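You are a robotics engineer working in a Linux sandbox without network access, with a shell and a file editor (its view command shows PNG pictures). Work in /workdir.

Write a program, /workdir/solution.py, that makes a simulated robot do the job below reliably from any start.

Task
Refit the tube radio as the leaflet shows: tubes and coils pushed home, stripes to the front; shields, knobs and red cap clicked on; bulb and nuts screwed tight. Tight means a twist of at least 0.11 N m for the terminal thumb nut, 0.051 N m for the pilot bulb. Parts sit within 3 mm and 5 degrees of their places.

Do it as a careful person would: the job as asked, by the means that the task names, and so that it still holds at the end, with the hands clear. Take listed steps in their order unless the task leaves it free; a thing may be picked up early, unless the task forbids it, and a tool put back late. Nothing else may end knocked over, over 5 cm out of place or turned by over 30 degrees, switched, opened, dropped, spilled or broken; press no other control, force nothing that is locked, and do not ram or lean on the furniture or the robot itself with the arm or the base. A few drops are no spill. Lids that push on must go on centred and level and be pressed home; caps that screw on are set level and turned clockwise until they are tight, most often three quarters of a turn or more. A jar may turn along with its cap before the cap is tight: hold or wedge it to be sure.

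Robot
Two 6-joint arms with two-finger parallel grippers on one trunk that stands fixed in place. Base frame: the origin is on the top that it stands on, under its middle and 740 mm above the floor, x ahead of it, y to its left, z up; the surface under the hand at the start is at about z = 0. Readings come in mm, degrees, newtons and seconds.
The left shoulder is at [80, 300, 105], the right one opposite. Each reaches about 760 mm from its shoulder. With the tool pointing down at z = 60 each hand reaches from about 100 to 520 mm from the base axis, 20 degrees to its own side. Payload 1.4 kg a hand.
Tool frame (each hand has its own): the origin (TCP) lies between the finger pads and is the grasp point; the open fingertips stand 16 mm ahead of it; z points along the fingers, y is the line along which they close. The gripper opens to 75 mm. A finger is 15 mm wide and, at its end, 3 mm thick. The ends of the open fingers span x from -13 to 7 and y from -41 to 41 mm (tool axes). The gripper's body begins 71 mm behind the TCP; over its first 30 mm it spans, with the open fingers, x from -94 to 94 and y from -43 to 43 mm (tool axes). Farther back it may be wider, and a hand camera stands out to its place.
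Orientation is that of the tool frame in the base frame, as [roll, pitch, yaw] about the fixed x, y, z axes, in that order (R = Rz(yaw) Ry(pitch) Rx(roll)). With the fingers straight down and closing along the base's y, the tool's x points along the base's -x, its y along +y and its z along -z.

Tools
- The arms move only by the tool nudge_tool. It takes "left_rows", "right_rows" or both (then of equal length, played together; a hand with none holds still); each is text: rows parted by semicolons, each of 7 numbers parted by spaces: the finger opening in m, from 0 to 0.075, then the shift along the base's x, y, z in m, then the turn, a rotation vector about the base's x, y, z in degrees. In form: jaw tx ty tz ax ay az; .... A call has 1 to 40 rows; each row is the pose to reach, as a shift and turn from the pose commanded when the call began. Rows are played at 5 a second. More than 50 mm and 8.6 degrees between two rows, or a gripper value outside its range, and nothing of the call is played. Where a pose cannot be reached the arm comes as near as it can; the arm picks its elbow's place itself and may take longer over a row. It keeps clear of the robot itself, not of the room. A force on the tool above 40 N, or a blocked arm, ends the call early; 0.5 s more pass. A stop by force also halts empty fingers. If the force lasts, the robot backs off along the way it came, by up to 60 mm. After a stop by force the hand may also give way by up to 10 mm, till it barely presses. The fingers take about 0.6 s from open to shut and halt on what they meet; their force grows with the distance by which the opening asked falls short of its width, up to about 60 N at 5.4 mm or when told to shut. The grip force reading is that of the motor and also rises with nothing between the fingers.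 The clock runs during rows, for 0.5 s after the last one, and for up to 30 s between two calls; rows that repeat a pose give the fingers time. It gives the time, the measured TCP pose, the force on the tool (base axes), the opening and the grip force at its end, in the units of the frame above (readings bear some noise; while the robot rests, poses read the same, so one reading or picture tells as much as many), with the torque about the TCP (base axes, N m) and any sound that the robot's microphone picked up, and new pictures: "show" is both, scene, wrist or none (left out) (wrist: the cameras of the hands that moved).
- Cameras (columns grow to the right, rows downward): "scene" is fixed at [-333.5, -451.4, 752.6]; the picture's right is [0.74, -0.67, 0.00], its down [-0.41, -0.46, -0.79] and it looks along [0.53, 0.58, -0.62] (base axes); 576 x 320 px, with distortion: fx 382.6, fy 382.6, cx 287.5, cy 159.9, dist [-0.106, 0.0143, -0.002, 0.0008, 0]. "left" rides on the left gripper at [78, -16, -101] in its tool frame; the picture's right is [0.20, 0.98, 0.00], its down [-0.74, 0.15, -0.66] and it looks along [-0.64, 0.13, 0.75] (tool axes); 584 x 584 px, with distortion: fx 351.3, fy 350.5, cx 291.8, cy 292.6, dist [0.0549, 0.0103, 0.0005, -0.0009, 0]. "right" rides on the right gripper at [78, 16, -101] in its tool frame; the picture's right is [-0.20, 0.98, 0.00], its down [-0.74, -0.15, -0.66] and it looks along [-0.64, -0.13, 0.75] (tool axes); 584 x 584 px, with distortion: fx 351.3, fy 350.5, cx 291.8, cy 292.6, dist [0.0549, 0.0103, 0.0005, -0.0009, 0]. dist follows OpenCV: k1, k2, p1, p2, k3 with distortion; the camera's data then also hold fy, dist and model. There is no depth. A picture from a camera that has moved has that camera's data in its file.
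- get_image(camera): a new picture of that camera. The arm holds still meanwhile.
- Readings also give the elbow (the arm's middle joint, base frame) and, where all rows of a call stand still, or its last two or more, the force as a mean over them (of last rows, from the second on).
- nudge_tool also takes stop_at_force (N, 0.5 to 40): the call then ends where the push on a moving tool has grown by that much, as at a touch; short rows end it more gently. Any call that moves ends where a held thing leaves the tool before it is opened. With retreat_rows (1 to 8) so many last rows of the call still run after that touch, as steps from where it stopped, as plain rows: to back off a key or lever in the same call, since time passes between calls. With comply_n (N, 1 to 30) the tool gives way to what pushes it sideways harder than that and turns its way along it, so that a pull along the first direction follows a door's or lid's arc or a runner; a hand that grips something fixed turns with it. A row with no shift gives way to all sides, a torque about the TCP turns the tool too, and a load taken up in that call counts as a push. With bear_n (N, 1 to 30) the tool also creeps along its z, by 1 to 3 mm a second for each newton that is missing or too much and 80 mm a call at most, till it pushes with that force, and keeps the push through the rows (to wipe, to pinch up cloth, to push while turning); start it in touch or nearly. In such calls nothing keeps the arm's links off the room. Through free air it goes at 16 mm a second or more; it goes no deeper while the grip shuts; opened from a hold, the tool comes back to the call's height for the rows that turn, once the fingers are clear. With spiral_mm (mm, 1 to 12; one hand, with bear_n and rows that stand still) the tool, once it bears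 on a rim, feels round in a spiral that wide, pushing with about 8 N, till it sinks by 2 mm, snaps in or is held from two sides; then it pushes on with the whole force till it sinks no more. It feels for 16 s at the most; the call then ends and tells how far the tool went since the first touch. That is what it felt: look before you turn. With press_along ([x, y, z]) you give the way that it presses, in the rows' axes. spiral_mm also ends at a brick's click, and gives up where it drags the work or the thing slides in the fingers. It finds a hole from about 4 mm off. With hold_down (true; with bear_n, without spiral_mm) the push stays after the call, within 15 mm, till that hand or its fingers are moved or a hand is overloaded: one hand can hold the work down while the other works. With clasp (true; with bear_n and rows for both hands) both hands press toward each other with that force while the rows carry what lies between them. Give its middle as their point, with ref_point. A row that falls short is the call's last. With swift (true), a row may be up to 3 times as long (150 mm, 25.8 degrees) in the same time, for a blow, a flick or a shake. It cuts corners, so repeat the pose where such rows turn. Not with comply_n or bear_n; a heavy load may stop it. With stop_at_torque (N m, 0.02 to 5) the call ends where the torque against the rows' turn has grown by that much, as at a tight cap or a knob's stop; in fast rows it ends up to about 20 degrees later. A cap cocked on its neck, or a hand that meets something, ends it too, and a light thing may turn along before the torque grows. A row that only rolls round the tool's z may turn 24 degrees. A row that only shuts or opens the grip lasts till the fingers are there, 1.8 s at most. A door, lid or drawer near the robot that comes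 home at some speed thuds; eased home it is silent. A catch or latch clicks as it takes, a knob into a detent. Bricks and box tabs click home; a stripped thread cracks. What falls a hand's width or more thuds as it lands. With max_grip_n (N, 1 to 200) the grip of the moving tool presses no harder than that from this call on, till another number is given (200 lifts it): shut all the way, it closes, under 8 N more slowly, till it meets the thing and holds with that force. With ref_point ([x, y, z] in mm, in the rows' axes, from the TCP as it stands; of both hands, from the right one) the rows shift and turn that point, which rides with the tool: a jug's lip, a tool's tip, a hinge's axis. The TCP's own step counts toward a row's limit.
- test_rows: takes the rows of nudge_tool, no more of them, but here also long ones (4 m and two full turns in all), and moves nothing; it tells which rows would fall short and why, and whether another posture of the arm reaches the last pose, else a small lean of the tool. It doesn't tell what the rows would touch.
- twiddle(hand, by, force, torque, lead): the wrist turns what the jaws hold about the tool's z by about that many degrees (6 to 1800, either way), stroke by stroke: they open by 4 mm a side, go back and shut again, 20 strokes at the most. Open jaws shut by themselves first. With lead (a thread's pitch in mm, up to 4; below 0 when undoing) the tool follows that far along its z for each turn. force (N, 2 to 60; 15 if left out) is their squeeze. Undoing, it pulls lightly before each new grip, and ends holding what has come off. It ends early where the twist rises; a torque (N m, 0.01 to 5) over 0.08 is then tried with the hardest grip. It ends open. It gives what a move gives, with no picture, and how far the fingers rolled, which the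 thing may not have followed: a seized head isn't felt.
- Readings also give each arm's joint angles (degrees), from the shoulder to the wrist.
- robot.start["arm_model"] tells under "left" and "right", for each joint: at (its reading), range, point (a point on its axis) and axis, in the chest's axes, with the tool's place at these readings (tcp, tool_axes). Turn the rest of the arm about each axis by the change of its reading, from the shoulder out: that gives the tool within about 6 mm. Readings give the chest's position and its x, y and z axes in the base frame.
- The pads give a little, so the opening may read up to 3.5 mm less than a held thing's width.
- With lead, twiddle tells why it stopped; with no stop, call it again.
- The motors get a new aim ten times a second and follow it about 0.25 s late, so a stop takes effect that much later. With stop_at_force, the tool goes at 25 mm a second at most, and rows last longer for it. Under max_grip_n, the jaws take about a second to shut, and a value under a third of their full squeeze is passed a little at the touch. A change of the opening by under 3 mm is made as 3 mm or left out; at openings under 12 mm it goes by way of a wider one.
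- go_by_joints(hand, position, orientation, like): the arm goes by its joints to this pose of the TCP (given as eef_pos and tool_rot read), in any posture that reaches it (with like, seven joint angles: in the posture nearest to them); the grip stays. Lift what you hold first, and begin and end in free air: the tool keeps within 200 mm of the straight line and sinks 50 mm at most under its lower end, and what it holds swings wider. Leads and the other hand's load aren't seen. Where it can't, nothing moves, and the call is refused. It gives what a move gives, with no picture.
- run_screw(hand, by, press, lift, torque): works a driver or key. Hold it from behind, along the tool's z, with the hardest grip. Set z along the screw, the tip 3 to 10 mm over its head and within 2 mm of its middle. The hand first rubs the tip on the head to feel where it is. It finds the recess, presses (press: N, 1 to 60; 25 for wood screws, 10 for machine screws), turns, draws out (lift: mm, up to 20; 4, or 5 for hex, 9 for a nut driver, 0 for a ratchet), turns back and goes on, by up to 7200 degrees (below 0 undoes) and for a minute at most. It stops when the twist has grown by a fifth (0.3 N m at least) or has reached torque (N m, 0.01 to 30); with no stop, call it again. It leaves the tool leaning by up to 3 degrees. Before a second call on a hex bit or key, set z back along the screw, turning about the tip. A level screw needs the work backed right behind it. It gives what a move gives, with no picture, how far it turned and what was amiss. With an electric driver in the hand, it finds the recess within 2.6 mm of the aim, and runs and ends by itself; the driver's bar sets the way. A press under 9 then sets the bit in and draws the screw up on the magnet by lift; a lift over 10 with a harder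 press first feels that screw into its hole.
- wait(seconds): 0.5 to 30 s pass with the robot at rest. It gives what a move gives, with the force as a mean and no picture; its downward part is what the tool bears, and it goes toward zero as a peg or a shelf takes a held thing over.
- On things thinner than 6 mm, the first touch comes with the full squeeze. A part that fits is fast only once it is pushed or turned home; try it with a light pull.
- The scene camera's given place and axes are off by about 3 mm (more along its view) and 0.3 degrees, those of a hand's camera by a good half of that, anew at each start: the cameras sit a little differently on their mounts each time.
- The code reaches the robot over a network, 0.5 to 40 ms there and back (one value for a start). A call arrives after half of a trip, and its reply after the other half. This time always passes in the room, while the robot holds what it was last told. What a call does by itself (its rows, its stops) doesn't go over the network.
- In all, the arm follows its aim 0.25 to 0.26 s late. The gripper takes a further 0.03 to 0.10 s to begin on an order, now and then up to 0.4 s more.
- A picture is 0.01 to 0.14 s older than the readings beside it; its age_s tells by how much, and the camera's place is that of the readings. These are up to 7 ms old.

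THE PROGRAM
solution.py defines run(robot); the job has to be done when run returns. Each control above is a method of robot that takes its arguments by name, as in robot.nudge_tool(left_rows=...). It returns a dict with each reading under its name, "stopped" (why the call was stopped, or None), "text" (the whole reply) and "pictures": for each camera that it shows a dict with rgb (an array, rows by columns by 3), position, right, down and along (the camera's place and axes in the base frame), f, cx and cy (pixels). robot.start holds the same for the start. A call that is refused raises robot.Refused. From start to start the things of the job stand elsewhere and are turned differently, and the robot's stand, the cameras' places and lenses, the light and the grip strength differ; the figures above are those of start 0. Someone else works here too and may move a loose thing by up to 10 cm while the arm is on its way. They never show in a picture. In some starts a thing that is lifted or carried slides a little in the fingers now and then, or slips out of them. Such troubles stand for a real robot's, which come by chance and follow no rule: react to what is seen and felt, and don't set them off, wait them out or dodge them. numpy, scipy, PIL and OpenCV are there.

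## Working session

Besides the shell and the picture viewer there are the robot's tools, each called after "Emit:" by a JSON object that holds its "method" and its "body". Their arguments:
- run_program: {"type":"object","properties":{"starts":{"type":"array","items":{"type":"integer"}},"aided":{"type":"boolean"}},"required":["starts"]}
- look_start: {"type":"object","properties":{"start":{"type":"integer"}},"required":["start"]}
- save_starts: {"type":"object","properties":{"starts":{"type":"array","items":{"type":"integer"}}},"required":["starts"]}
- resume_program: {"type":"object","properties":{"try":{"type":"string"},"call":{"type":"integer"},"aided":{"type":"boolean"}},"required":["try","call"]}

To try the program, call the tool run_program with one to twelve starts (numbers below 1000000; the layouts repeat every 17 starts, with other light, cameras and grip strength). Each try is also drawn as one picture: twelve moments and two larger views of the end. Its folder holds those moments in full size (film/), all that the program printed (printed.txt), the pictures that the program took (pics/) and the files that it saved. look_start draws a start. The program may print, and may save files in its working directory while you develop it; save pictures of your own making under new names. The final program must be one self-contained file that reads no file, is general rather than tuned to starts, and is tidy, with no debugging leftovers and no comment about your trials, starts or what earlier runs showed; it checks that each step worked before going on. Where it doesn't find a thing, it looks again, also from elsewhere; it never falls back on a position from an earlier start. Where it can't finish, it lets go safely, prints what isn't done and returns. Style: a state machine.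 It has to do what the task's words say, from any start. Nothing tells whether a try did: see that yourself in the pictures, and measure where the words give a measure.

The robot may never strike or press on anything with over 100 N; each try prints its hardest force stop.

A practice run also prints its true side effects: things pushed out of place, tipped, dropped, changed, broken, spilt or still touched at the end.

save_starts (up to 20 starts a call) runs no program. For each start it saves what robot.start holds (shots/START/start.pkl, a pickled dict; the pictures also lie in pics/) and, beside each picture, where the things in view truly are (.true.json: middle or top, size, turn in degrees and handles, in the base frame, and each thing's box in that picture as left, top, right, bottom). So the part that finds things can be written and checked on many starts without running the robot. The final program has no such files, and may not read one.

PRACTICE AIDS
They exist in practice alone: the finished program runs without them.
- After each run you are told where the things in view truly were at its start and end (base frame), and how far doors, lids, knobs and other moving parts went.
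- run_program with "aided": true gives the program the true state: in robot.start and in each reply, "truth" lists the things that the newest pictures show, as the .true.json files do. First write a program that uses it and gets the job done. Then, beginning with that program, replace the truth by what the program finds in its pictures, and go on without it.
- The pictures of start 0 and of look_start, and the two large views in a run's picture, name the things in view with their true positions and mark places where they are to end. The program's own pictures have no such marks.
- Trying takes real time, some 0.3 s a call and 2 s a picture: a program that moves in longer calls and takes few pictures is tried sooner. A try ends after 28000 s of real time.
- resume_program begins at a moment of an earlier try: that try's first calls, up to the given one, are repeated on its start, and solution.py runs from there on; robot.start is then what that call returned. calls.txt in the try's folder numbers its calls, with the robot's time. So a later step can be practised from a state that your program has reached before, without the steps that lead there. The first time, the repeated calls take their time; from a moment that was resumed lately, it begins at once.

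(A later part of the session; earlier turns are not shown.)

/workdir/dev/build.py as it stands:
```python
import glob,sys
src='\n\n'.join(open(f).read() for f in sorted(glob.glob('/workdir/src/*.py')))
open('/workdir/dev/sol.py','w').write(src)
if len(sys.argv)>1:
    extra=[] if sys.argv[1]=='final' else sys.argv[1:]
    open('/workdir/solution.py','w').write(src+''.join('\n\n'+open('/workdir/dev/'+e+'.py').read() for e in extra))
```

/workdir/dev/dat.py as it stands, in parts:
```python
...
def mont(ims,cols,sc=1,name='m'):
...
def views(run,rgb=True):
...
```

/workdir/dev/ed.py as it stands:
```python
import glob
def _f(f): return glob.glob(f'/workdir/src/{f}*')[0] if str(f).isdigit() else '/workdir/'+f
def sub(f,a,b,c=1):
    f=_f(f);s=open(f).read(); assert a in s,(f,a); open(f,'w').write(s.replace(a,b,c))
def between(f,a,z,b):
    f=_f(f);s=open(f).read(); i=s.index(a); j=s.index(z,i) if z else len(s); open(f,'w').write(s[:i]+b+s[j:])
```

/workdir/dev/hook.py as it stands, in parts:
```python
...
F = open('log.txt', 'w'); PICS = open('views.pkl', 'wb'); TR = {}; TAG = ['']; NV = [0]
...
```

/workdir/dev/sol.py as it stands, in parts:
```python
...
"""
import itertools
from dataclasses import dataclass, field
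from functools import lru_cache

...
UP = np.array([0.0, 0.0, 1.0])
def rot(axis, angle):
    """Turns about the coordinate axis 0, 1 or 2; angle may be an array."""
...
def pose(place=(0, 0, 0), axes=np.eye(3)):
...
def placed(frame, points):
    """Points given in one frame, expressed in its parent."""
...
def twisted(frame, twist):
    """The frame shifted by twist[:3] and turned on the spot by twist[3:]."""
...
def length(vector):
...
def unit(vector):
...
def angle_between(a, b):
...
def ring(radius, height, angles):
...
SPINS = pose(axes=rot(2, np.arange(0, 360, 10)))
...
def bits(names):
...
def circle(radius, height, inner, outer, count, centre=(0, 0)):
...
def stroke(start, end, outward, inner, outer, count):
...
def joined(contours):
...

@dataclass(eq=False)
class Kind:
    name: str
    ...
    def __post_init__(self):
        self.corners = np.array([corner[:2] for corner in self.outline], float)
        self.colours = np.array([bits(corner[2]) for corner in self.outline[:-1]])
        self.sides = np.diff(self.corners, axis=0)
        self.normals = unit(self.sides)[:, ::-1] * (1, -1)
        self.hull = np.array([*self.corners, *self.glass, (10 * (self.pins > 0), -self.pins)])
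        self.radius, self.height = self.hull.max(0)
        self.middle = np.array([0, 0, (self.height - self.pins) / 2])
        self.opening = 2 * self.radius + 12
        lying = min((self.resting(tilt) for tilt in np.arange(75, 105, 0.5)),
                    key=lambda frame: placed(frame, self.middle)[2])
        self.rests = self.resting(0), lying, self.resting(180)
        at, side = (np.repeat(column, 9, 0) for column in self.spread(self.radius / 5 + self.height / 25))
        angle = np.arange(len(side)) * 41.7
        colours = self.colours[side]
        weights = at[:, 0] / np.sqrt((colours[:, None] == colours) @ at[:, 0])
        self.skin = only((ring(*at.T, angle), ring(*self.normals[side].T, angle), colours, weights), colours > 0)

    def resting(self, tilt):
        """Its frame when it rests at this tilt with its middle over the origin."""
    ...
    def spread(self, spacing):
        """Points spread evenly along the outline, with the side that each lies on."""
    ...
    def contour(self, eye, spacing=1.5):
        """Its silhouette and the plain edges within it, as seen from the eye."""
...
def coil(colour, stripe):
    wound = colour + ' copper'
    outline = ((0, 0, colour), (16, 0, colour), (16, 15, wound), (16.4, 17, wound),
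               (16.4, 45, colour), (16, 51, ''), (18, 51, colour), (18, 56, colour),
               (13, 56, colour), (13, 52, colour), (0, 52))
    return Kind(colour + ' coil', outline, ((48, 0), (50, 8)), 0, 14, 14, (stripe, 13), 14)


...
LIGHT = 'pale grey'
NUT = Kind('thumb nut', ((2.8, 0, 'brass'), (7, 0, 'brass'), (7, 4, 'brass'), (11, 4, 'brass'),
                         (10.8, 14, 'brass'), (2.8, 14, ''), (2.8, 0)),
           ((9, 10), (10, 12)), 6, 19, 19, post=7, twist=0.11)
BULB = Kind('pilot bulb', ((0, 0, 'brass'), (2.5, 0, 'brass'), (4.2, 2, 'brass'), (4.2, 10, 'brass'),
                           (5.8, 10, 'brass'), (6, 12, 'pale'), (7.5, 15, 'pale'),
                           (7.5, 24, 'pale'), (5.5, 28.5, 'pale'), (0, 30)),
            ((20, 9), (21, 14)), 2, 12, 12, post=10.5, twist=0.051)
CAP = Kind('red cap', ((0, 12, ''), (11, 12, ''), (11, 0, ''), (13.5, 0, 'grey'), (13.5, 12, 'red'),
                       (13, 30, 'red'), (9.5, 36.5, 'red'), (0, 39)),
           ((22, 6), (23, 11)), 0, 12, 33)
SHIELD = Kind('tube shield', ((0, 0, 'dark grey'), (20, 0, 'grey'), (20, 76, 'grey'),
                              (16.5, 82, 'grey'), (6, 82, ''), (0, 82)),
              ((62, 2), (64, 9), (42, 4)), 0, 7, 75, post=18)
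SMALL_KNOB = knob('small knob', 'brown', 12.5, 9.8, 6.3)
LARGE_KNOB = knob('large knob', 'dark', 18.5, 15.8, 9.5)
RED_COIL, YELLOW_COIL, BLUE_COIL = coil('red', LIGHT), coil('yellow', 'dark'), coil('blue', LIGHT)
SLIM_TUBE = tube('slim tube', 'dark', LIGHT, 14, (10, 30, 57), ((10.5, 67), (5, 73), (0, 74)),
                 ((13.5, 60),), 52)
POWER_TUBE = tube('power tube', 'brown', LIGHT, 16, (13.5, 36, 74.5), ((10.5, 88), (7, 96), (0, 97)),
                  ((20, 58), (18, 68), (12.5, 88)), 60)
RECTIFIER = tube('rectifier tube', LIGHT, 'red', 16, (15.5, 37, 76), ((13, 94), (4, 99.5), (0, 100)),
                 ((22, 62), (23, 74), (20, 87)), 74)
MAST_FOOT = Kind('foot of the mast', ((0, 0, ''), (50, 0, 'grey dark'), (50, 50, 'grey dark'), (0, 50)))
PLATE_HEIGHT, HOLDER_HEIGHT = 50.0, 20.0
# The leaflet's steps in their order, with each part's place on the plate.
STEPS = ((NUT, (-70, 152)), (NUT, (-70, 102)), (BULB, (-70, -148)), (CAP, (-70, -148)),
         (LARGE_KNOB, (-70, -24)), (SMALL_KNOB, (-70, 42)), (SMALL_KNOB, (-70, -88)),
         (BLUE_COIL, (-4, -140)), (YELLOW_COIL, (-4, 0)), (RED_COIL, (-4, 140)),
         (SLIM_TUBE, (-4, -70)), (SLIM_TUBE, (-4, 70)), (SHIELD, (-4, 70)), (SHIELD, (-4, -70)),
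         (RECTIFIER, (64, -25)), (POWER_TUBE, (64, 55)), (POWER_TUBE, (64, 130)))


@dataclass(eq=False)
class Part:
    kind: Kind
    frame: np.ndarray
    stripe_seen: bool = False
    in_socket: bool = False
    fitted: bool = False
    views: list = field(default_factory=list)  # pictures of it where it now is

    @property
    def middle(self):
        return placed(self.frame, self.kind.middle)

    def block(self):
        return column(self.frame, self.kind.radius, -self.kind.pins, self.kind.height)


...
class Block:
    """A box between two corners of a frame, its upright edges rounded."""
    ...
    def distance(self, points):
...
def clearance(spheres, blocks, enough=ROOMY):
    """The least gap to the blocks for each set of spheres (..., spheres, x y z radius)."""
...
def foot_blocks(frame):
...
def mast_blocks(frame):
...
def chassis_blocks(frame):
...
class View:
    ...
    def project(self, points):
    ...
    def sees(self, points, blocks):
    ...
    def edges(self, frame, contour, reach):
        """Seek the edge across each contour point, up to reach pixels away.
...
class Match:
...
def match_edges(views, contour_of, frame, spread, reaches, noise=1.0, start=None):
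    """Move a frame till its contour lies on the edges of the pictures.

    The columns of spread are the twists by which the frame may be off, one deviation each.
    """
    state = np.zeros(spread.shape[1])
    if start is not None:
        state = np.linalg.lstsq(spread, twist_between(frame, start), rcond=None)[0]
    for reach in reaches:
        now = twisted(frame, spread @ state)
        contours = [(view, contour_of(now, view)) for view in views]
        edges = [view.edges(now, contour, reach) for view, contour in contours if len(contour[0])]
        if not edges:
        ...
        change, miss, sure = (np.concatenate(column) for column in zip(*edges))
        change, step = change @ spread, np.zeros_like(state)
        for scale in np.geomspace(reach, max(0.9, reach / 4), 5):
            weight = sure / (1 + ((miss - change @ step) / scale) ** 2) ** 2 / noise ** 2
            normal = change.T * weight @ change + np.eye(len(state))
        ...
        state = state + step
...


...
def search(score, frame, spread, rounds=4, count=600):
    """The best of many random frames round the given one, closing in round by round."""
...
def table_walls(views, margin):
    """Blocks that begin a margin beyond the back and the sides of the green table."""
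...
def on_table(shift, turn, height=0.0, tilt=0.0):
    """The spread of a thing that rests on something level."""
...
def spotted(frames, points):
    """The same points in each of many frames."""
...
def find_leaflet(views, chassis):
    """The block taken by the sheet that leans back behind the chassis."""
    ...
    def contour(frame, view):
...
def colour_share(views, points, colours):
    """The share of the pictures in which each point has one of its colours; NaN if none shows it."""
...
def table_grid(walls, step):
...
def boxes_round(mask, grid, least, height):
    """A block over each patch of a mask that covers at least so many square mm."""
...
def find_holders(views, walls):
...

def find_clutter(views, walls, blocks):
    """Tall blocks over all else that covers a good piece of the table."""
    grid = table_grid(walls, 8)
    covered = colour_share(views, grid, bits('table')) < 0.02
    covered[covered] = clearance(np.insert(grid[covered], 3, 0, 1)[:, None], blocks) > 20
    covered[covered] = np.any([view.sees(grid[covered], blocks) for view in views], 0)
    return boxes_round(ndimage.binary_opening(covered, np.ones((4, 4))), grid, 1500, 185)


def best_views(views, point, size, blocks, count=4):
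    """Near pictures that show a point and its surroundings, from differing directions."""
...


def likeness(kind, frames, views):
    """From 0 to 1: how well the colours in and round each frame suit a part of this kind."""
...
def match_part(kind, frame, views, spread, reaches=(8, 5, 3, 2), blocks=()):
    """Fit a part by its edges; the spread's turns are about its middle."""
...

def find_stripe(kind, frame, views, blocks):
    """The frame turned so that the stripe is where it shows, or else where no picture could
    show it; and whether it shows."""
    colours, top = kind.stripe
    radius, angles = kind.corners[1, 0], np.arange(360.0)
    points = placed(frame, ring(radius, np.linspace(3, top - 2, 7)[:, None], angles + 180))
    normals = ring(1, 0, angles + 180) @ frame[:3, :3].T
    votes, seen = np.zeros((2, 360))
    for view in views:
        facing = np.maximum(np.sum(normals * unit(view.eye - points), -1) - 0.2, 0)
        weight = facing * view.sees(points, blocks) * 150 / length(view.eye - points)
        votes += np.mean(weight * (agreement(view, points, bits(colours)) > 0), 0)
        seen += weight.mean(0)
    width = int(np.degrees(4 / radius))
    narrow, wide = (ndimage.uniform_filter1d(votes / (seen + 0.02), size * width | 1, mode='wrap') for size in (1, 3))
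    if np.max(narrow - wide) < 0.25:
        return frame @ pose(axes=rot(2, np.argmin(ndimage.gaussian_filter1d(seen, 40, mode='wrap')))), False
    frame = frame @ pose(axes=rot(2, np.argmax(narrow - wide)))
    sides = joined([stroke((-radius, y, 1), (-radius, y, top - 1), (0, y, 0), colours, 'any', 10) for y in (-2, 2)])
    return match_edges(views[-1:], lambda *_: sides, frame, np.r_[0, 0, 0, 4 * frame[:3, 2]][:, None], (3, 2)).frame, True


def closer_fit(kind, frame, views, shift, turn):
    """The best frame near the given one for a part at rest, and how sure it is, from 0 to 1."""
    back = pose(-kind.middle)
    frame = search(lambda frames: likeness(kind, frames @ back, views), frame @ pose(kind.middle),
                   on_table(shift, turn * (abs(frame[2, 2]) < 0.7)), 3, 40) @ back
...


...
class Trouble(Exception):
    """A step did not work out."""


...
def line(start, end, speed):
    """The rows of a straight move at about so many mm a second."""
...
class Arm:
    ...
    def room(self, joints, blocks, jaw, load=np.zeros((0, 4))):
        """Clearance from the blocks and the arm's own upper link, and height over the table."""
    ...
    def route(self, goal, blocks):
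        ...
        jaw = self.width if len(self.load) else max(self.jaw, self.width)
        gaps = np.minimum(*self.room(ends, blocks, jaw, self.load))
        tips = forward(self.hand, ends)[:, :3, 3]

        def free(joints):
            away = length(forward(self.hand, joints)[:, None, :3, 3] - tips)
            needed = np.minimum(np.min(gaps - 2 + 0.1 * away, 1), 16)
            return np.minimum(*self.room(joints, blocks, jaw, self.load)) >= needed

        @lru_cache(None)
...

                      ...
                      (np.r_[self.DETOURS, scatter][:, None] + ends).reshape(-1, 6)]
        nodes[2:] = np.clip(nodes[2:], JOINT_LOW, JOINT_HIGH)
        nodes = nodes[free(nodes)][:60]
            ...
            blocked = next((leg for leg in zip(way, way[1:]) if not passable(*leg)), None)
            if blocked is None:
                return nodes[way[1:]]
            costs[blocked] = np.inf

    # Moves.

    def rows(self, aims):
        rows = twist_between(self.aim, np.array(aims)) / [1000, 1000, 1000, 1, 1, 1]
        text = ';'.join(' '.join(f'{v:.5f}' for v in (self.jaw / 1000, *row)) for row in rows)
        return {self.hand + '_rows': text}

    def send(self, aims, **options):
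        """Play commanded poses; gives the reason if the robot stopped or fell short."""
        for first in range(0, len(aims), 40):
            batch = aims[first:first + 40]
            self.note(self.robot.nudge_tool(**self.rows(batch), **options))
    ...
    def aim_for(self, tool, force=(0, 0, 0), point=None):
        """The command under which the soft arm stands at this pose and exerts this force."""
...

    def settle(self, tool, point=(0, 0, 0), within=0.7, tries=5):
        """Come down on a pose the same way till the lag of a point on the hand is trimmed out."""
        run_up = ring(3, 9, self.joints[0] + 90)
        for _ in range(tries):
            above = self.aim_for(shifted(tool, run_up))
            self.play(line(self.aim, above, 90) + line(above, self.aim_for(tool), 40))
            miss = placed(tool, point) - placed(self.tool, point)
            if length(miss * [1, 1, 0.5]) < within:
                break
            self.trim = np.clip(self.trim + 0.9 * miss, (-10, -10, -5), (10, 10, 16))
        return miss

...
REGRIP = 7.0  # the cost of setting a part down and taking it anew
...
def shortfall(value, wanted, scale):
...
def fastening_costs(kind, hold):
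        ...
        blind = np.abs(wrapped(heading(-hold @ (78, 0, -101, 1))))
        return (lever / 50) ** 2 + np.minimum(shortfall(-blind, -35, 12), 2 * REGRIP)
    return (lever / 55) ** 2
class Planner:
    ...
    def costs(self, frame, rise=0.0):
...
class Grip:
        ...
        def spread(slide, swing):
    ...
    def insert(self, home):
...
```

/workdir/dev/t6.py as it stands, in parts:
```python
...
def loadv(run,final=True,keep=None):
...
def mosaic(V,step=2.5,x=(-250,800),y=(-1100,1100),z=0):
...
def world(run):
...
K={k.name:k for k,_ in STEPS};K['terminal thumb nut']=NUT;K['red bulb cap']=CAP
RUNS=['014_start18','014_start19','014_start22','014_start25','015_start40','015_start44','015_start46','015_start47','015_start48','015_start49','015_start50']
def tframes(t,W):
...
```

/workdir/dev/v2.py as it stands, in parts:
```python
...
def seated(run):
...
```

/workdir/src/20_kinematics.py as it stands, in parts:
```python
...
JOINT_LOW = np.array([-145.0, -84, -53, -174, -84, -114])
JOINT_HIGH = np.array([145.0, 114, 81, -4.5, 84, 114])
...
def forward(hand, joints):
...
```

View /workdir/pics/m.png

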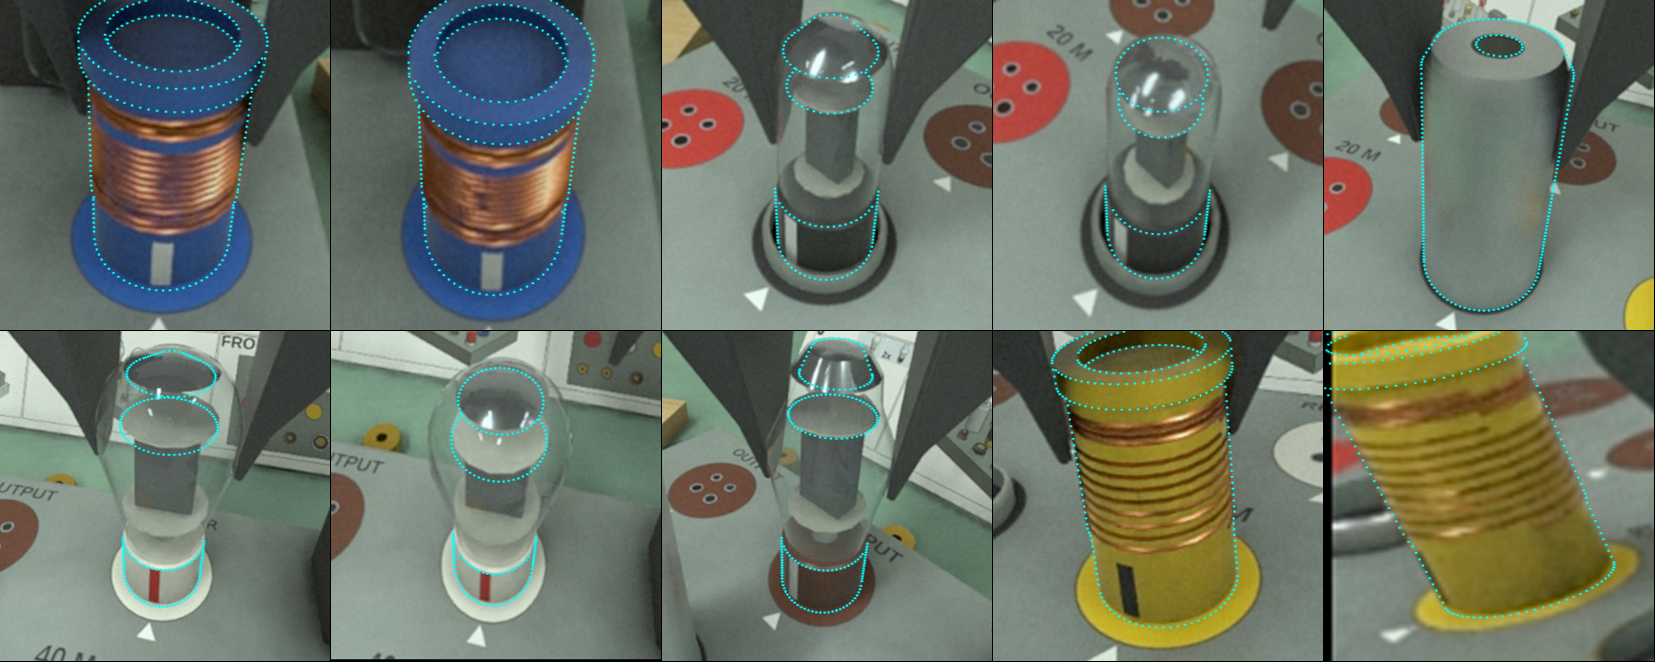

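```bash
cd /workdir/dev; export OMP_NUM_THREADS=1 OPENBLAS_NUM_THREADS=1; cat > t12.py <<'E'
from v2 import *
import collections,dataclasses
S=collections.defaultdict(list)
for run in sys.argv[1:]:
    for v,k,h,m in seated(run):
        if m.found>100 and not(k is CAP and run=='017_start19'): S[k].append((v,h))
for k,L in S.items():
    def score(o):
        kk=dataclasses.replace(k,outline=tuple(map(tuple,o)));t=n=0
        for v,h in L:
            _,miss,sure=v.edges(h,kk.contour(eye(h,v)),3);t+=np.sum(np.minimum(1,2.5*sure)*np.exp(-miss**2/1.5));n+=len(miss)
        return t/n
    o=[list(c) for c in k.outline];b=b0=score(o)
    for st in (1,.5,.5,.2):
        for i in range(len(o)):
            for j in (0,1):
                if o[i][j]==0 or not any(len(c)>2 and c[2] for c in o[max(i-1,0):i+1]): continue
                for d in (st,-st,2*st,-2*st):
                    q=[list(c) for c in o];q[i][j]=round(q[i][j]+d,1)
                    for n in (i-1,i+1):
                        if j==1 and 0<=n<len(o) and o[n][1]==o[i][1]: q[n][1]=q[i][1]
                    s=score(q)
                    if s>b+.003: o,b=q,s
    print(k.name,len(L),round(b0,2),round(b,2),[(c[:2],tuple(d[:2])) for c,d in zip(k.outline,o) if tuple(c)!=tuple(d)])
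E
python3 t12.py 017_start22 017_start25 017_start18 017_start19
```

```text
blue coil 4 0.63 0.7 [((16, 0), (15.5, 0)), ((16, 15), (16.4, 15)), ((16.4, 45), (16.4, 45.4)), ((16, 51), (18, 52)), ((18, 51), (18, 52)), ((18, 56), (17.8, 56.2)), ((13, 56), (12.8, 56.2))]
slim tube 4 0.41 0.49 [((14, 23), (14, 25.5)), ((4, 24), (4, 25.5)), ((10.5, 67), (11.5, 67)), ((5, 73), (7, 72.5))]
tube shield 3 0.51 0.65 [((20, 0), (19.8, 0)), ((20, 76), (19, 77)), ((6, 82), (6.8, 82))]
rectifier tube 4 0.42 0.61 [((16, 0), (15.5, 0)), ((16, 23), (16, 23.3)), ((15.5, 76), (15.5, 78.5)), ((0, 76), (0, 78.5)), ((0, 94), (0, 94.5)), ((13, 94), (12, 94.5)), ((4, 99.5), (6, 99.5))]
power tube 8 0.31 0.36 [((16, 23), (16, 22.5)), ((13.5, 74.5), (13.5, 75.0)), ((0, 74.5), (0, 75.0)), ((0, 88), (0, 89)), ((10.5, 88), (13.5, 89)), ((7, 96), (8, 96))]
yellow coil 2 0.5 0.62 [((16, 0), (15, 0)), ((16, 15), (16, 14)), ((16.4, 45), (15.9, 44.5)), ((18, 51), (17.5, 51)), ((13, 56), (15, 56))]/workdir/dev/sol.py:369: RuntimeWarning: invalid value encountered in divide
  along = np.sum(hits * self.sides, -1) / length(self.sides) ** 2
```

```bash
cd /workdir/dev; python3 - <<'E'
from ed import *
sub('00','from functools','from enum import Enum\nfrom functools')
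sub(30,'''        lying = min((self.resting(tilt) for tilt in np.arange(75, 105, 0.5)),
                    key=lambda frame: placed(frame, self.middle)[2])''','''        lying = min((self.resting(tilt) for tilt in np.arange(75, 105, 0.5)),
                    key=lambda frame: placed(frame, self.middle)[2] + 3 * abs(frame[2, 2]))''')
sub(30,"(16.4, 45, colour), (16, 51, ''), (18, 51, colour)","(16.4, 45, colour), (16, 52, ''), (18, 52, colour)")
sub(30,"((0, 0, colour), (16, 0, colour), (16, 15, wound)","((0, 0, colour), (15.6, 0, colour), (16, 15, wound)")
sub(30,"(20, 0, 'grey'), (20, 76, 'grey')","(19.7, 0, 'grey'), (19.5, 77, 'grey')")
sub(30,"(6, 82, '')","(6.8, 82, '')")
sub(30,"((10.5, 67), (5, 73), (0, 74))","((11.5, 67), (7, 72.5), (0, 74))")
sub(30,"(13.5, 36, 74.5), ((10.5, 88), (7, 96), (0, 97))","(13.5, 36, 75), ((13, 89), (8, 96), (0, 97))")
sub(30,"(15.5, 37, 76), ((13, 94), (4, 99.5), (0, 100))","(15.5, 37, 78), ((12.5, 94.5), (6, 99.5), (0, 100))")
between(30,"# The leaflet's steps",'@dataclass(eq=False)\nclass Part','''# The leaflet's steps in their order, with each part's place on the plate.
LEAFLET = (((NUT, (-70, 152)), (NUT, (-70, 102))),
           ((BULB, (-70, -148)),),
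           ((CAP, (-70, -148)),),
           ((LARGE_KNOB, (-70, -24)), (SMALL_KNOB, (-70, 42)), (SMALL_KNOB, (-70, -88))),
           ((BLUE_COIL, (-4, -140)), (YELLOW_COIL, (-4, 0)), (RED_COIL, (-4, 140))),
           ((SLIM_TUBE, (-4, -70)), (SLIM_TUBE, (-4, 70))),
           ((SHIELD, (-4, 70)), (SHIELD, (-4, -70))),
           ((RECTIFIER, (64, -25)),),
           ((POWER_TUBE, (64, 55)), (POWER_TUBE, (64, 130))))
STEPS = sum(LEAFLET, ())


''')
sub(30,"    views: list =","    troubles: int = 0\n    views: list =")
sub(40,'''    The columns of spread are the twists by which the frame may be off, one deviation each.
''','''    The columns of spread are the twists by which the frame may be off, one deviation each.
    Blur may swell or shrink the whole contour a little.
''')
sub(40,'''    state = np.zeros(spread.shape[1])
    if start''','''    spread = np.c_[spread, np.zeros(6)]
    state = np.zeros(spread.shape[1])
    if start''')
sub(40,'''np.zeros_like(state)
''','''np.zeros_like(state)
        change[:, -1], state[-1] = 0.5, 0
''')
between(44,'def find_stripe','def closer_fit','''def find_stripe(kind, frame, views, blocks):
    """The frame turned so that its stripe is where the pictures show or hide it, and whether
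    it shows."""
    colours, top = kind.stripe
    radius, angles = kind.corners[1, 0], np.arange(180, 540)
    points = placed(frame, ring(radius, np.linspace(3, top - 2, 7)[:, None], angles))
    normals = ring(1, 0, angles) @ frame[:3, :3].T
    width = int(np.degrees(4 / radius))
    contrast, seen = np.zeros((2, 360))
    for view in views:
        facing = np.median(np.sum(normals * unit(view.eye - points), -1) * view.sees(points, blocks), 0)
        green = cv2.remap(view.rgb[..., 1], np.float32(view.project(points)), None, cv2.INTER_LINEAR)
        shade = ndimage.uniform_filter1d(np.log(green + 8.0), width // 2 | 1, mode='wrap')
        shade *= 1 if colours == LIGHT else -1
        flanks = np.maximum(np.roll(shade, width, 1), np.roll(shade, -width, 1))
        contrast = np.maximum(contrast, np.median(shade - flanks, 0) * (facing > 0.35))
        seen += facing > 0.5
    if contrast.max() < 0.3:
        hidden = np.argmin(ndimage.gaussian_filter1d(seen, 40, mode='wrap'))
        return frame @ pose(axes=rot(2, hidden * (seen[0] > 0))), False
    frame = frame @ pose(axes=rot(2, np.argmax(contrast)))
    sides = joined([stroke((-radius, y, 1), (-radius, y, top - 1), (0, y, 0), colours, 'any', 10) for y in (-2, 2)])
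    return match_edges(views[-1:], lambda *_: sides, frame, np.r_[0, 0, 0, 2 * frame[:3, 2]][:, None], (3, 2)).frame, True


''')
between(44,'def find_clutter','def best_views','''def find_clutter(views, walls, blocks):
    """Blocks over all else that is tall and covers a good piece of the table."""
    grid = table_grid(walls, 8)
    covered = np.all([colour_share(views, grid + height * UP, bits('table')) < 0.15 for height in (0, 60)], 0)
    covered[covered] = clearance(np.insert(grid[covered], 3, 0, 1)[:, None], blocks) > 20
    covered[covered] = np.any([view.sees(grid[covered], blocks) for view in views], 0)
    return boxes_round(ndimage.binary_dilation(ndimage.binary_opening(covered, np.ones((5, 5)))), grid, 1500, 185)


''')
between(44,'def closer_fit',None,'''def closer_fit(kind, frame, views, blocks, shift):
    """How sure, from 0 to 1, a part at rest is to be near the given frame, and its best frame."""
    back, lying = pose(-kind.middle), abs(frame[2, 2]) < 0.7
    frame = search(lambda frames: likeness(kind, frames @ back, views), frame @ pose(kind.middle),
                   on_table(shift, 10 * lying), 3, 40) @ back
    frame = match_part(kind, frame, views, on_table(3, 5 * lying), (6, 3), blocks).frame
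    edges = [match_part(kind, frame, [view], on_table(1.5, 1, 1), (4, 2), blocks).share for view in views]
    return np.sqrt(likeness(kind, frame[None], views)[0]) * np.mean(edges), frame


def guesses(kinds, views, grid, decks, blocks):
    """Rough frames of parts wherever something covers the table or a deck that stands on it."""
    spots, ground = grid.copy(), np.full(grid.shape[:2], bits('table'))
    for deck, colours in decks:
        over = deck.distance(grid + UP) < 0
        spots[over, 2] = deck.frame[2, 3] + deck.half[2]
        ground[over] |= bits(colours)
    covered = colour_share(views, spots + 7 * UP, ground) < 0.55
    covered[covered] = clearance(np.insert(spots[covered] + 7 * UP, 3, 0, 1)[:, None], blocks) > 4
    depth = ndimage.distance_transform_edt(covered) * (grid[1, 0, 0] - grid[0, 0, 0])
    cells = np.argwhere(depth > 5)
    for tile in np.unique(cells // 12, axis=0):
        inside = cells[(cells // 12 == tile).all(1)]
        places, depths = spots[tuple(inside.T)], depth[tuple(inside.T)]
        seeing = best_views(views, places[np.argmax(depths)] + 15 * UP, 14, blocks)
        for kind in kinds if seeing else ():
            tried = places[(inside % round(kind.radius / 7) == 0).all(1) & (depths > kind.radius / 3)]
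            upright, lying, inverted = kind.rests
            sunk = tried - kind.pins * UP * (tried[:, 2:] == HOLDER_HEIGHT)
            for frames in (pose(sunk) @ upright, pose(tried)[:, None] @ [inverted, *SPINS[::3] @ lying]):
                frames = frames.reshape(-1, 4, 4)
                middles = spotted(frames, kind.middle[None])[:, 0]
                frames = frames[colour_share(seeing, middles, np.bitwise_or.reduce(kind.colours)) > 0.2]
                if len(frames):
                    scores = likeness(kind, frames, seeing)
                    yield scores.max(), kind, frames[np.argmax(scores)]


def sightings(kinds, views, grid, decks, blocks):
    """Likely parts of these kinds, as (sureness, part)."""
    rough = sorted(guesses(kinds, views, grid, decks, blocks), key=lambda guess: -guess[0])
    for kind in kinds:
        for frame in [frame for score, other, frame in rough if other is kind and score > 0.15][:12]:
            seeing = best_views(views, placed(frame, kind.middle), kind.radius, blocks)
            for turn in (0, 180)[:bool(seeing) * (1 + (abs(frame[2, 2]) < 0.7))]:
                start = twisted(frame @ pose(kind.middle), np.r_[np.zeros(5), turn]) @ pose(-kind.middle)
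                sureness, found = closer_fit(kind, start, seeing, blocks, kind.radius / 4)
                yield sureness * (1 - 0.3 * (found[2, 2] < -0.7)), Part(kind, found, views=seeing)
''')
sub(60,'run_up = ring(3, 9,','run_up = ring(3, 13,')
sub(60,"line(self.aim, above, 90) + line(above, self.aim_for(tool), 40)","line(self.aim, above, 90) + [above] + line(above, self.aim_for(tool), 30)")
sub(60,"miss * [1, 1, 0.5]) < within:","miss * [1, 1, 0.3]) < within:")
sub(60,"for _ in range(tries):\n            above","for attempt in range(tries):\n            above")
sub(60,"self.trim + 0.9 * miss","self.trim + miss / (1 + attempt / 3)")
sub(60,"within=0.7, tries=5","within=0.7, tries=6")
sub(60,'''        gaps = np.minimum(*self.room(ends, blocks, jaw, self.load))
''','''        gaps, heights = self.room(ends, blocks, jaw, self.load)
''')
sub(60,'''            needed = np.minimum(np.min(gaps - 2 + 0.1 * away, 1), 16)
            return np.minimum(*self.room(joints, blocks, jaw, self.load)) >= needed
''','''            gap, height = self.room(joints, blocks, jaw, self.load)
            return ((gap >= np.min(gaps - 2 + 0.1 * away, 1, initial=16))
                    & (height >= np.min(heights - 2 + 0.2 * away, 1, initial=52)))
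''')
sub(60,'''            if blocked is None:
                return nodes[way[1:]]
            costs[blocked] = np.inf
''','''            if blocked is None:
                leg = self.refused_leg(nodes[way])
                if leg is None:
                    return nodes[way[1:]]
                blocked = way[leg], way[leg + 1]
            costs[blocked] = np.inf

    def refused_leg(self, waypoints):
        """The first leg of a way on which the robot says that it would fall short."""
        count = 40 // (len(waypoints) - 1)
        path = np.concatenate([np.linspace(a, b, count + 1)[1:] for a, b in zip(waypoints, waypoints[1:])])
        text = self.robot.test_rows(**self.rows(forward(self.hand, path)))['text']
        row = re.search(r'fall short: row (\\d+)', text)
        return row and (int(row[1]) - 1) // count
''')
sub(60,"np.clip(nodes[2:], JOINT_LOW, JOINT_HIGH)","np.clip(nodes[2:], JOINT_LOW + 2, JOINT_HIGH - 2)")
sub('00','import itertools\n','import itertools\nimport re\n')
sub(60,'''    """A step did not work out."""
''','''    """A step did not work out."""
''')
sub(70,"np.minimum(shortfall(-blind, -35, 12), 2 * REGRIP)","shortfall(-blind, -25, 14)")
E
python3 build.py; cat > t9.py <<'E'
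from t6 import *
def box(im,b,col,st=3.5):
    P=placed(b.frame,np.array([[1,1,-1],[1,-1,-1],[-1,-1,-1],[-1,1,-1]])*b.half);cv2.polylines(im,[np.int32(np.c_[(Y0-P[:,1])/st,(800-P[:,0])/st]*16)],True,col,1,cv2.LINE_AA,4)
ims=[]
for run in [RUNS[int(i)] for i in sys.argv[2:]]:
    C,T,W=world(run);V=loadv(run);t=[time.time()];walls=table_walls(V[:6],25);L=find_leaflet(V,C);H=find_holders(V,walls)
    B=chassis_blocks(C)+L+H+foot_blocks(W@pose((60,300,0)))+foot_blocks(W@pose((60,-300,0)))
    F0=W@pose((10,-5,0));s,F=closer_fit(MAST_FOOT,F0,best_views(V,F0[:3,3]+(40,0,30),30,B),B,8);ms=(round(s,2),F[:2,3]-W[:2,3])
    B+=mast_blocks(W)
    Cl=find_clutter(V,walls,B+[Block(h.frame,-h.half,h.half+100*UP) for h in H]);t.append(time.time())
    S=sorted(sightings(set(K.values()),V,table_grid(walls,4),[(h,'wood') for h in H],B+Cl),key=lambda x:-x[0]);t.append(time.time())
    want=[k for k,_ in STEPS];P=[];o=[];rej=[]
    for s,p in S:
        if all(min(q.block().distance(p.middle),p.block().distance(q.middle))>3 for q in P):
            if p.kind not in want: rej.append(f'{p.kind.name[:3]}{s:.2f}');continue
            want.remove(p.kind);P.append(p)
            Fs=[F for x in T if K.get(x['name']) is p.kind for F in tframes(x,W)]
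            e=min([(length(placed(F,p.kind.middle)-p.middle)+angle_between(F[:3,2],p.frame[:3,2])/3) for F in Fs],default=-1)
            o.append(f'{p.kind.name[:3]}{p.kind.name.split()[1][0]}{s*100:.0f}'+(f'!!{e:.0f}' if e>6 else ''))
    print(run,np.diff(t),ms,[k.name for k in want],' '.join(o),rej[:2],flush=True)
    Y0=C[1,3]+740;m=mosaic(V,3.5,(-80,800),(Y0-1480,Y0))
    for b in B: box(m,b,(255,255,0))
    for b in Cl: box(m,b,(255,0,255))
    for p in P: cv2.circle(m,(int((Y0-p.middle[1])/3.5),int((800-p.middle[0])/3.5)),7,(0,255,255),1)
    ims.append(m)
mont(ims,3,name=sys.argv[1])
E
export OMP_NUM_THREADS=1 OPENBLAS_NUM_THREADS=1; python3 t9.py m 0 1 2 3 4 5 & python3 t9.py m2 6 7 8 9 10; wait
```

```text
015_start46 [ 0.9 10.4] (np.float64(0.53), array([-0.6, -0.7])) [] thun82 thun80 pilb79 redc77 yelc72 bluc72 slit71 redc70 smak68 slit66 powt66 smak62 powt55 rect52 tubs47!!62 tubs44 lark26!!44 ['sli0.54', 'sli0.51']
014_start18 [ 0.9 11.3] (np.float64(0.33), array([ 2.8, -2.6])) [] pilb77 yelc76 lark74 redc71 redc70 thun68 bluc65 slit65 slit57 powt57 smak53 thun52 tubs51 smak50 tubs50!!635 powt44 rect29!!63 ['sli0.48', 'tub0.41']
015_start47 [ 0.9 11. ] (np.float64(0.53), array([ 1.6, -2.2])) [] thun83 yelc78 thun77 pilb77 bluc72 redc71 slit65 lark63 redc60 slit56 smak55 smak55!!960 tubs54 powt51 powt50 rect46 tubs43 ['lar0.41', 'sma0.40']
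014_start19 [ 0.9 11. ] (np.float64(0.53), array([-0.2, -0.5])) [] thun82 lark76 pilb74 redc73 bluc71 yelc67 slit67 redc65 slit65 smak62 powt60 smak58 tubs57 thun54 tubs51 rect49 powt44 ['pil0.49', 'lar0.41']
015_start48 [ 0.9 10.9] (np.float64(0.52), array([ 3.8, -1.4])) [] pilb74 redc74 redc71 thun71 slit69 powt68 lark66 slit65 yelc64 thun63 smak55 smak50 tubs50 powt49 tubs46 bluc37!!17 rect37!!60 ['lar0.59', 'lar0.58']
014_start22 [ 1.  12.9] (np.float64(0.61), array([-0.7, -0.3])) [] thun75 redc74 thun74 pilb74 yelc74 slit71 bluc70 lark69 redc67 slit66 smak63 smak62 rect61 tubs58 tubs56 powt55 powt48 ['lar0.29', 'pil0.28']
015_start49 [ 0.9 11.2] (np.float64(0.54), array([-0.7,  0.6])) [] pilb79 redc78 lark77 tubs76!!806 yelc76 thun73 bluc72 slit67 thun66 slit65 redc64 smak61 powt59 rect59 smak55 tubs49!!61 powt48 ['tub0.41', 'tub0.40']
014_start25 [ 1.  11.2] (np.float64(0.44), array([-1.4, -1.9])) [] thun82 pilb77 yelc75 bluc69 lark67 slit67 smak66 redc66 slit65 powt61 redc60 smak60 thun58 rect57 tubs50 powt47 tubs39 ['lar0.60', 'sli0.54']
015_start50 [ 0.9 12.1] (np.float64(0.47), array([-0.2,  0.9])) [] thun76 yelc75 slit74 thun73 bluc73 pilb72 smak71 redc70 redc67 slit66 tubs62 powt61 rect58 powt58 smak51 tubs45 lark44!!1168 ['rec0.48', 'lar0.24']
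015_start40 [0.9 9.1] (np.float64(0.32), array([ 6.8, -2.6])) [] thun78 pilb74 thun73 bluc70 slit68 lark67 smak67 yelc66 redc65 rect62 slit62 powt60 powt57 redc54 smak45 tubs29!!59 tubs22!!260 ['rec0.35', 'rec0.31']
015_start44 [ 0.9 11.3] (np.float64(0.44), array([0.8, 5.2])) [] thun79 pilb71 lark70 redc68 bluc67 slit67 redc66 slit65 yelc64 thun61 powt58 rect56 smak51 tubs51 tubs50 powt49 smak42 ['sli0.38', 'sli0.36']
```

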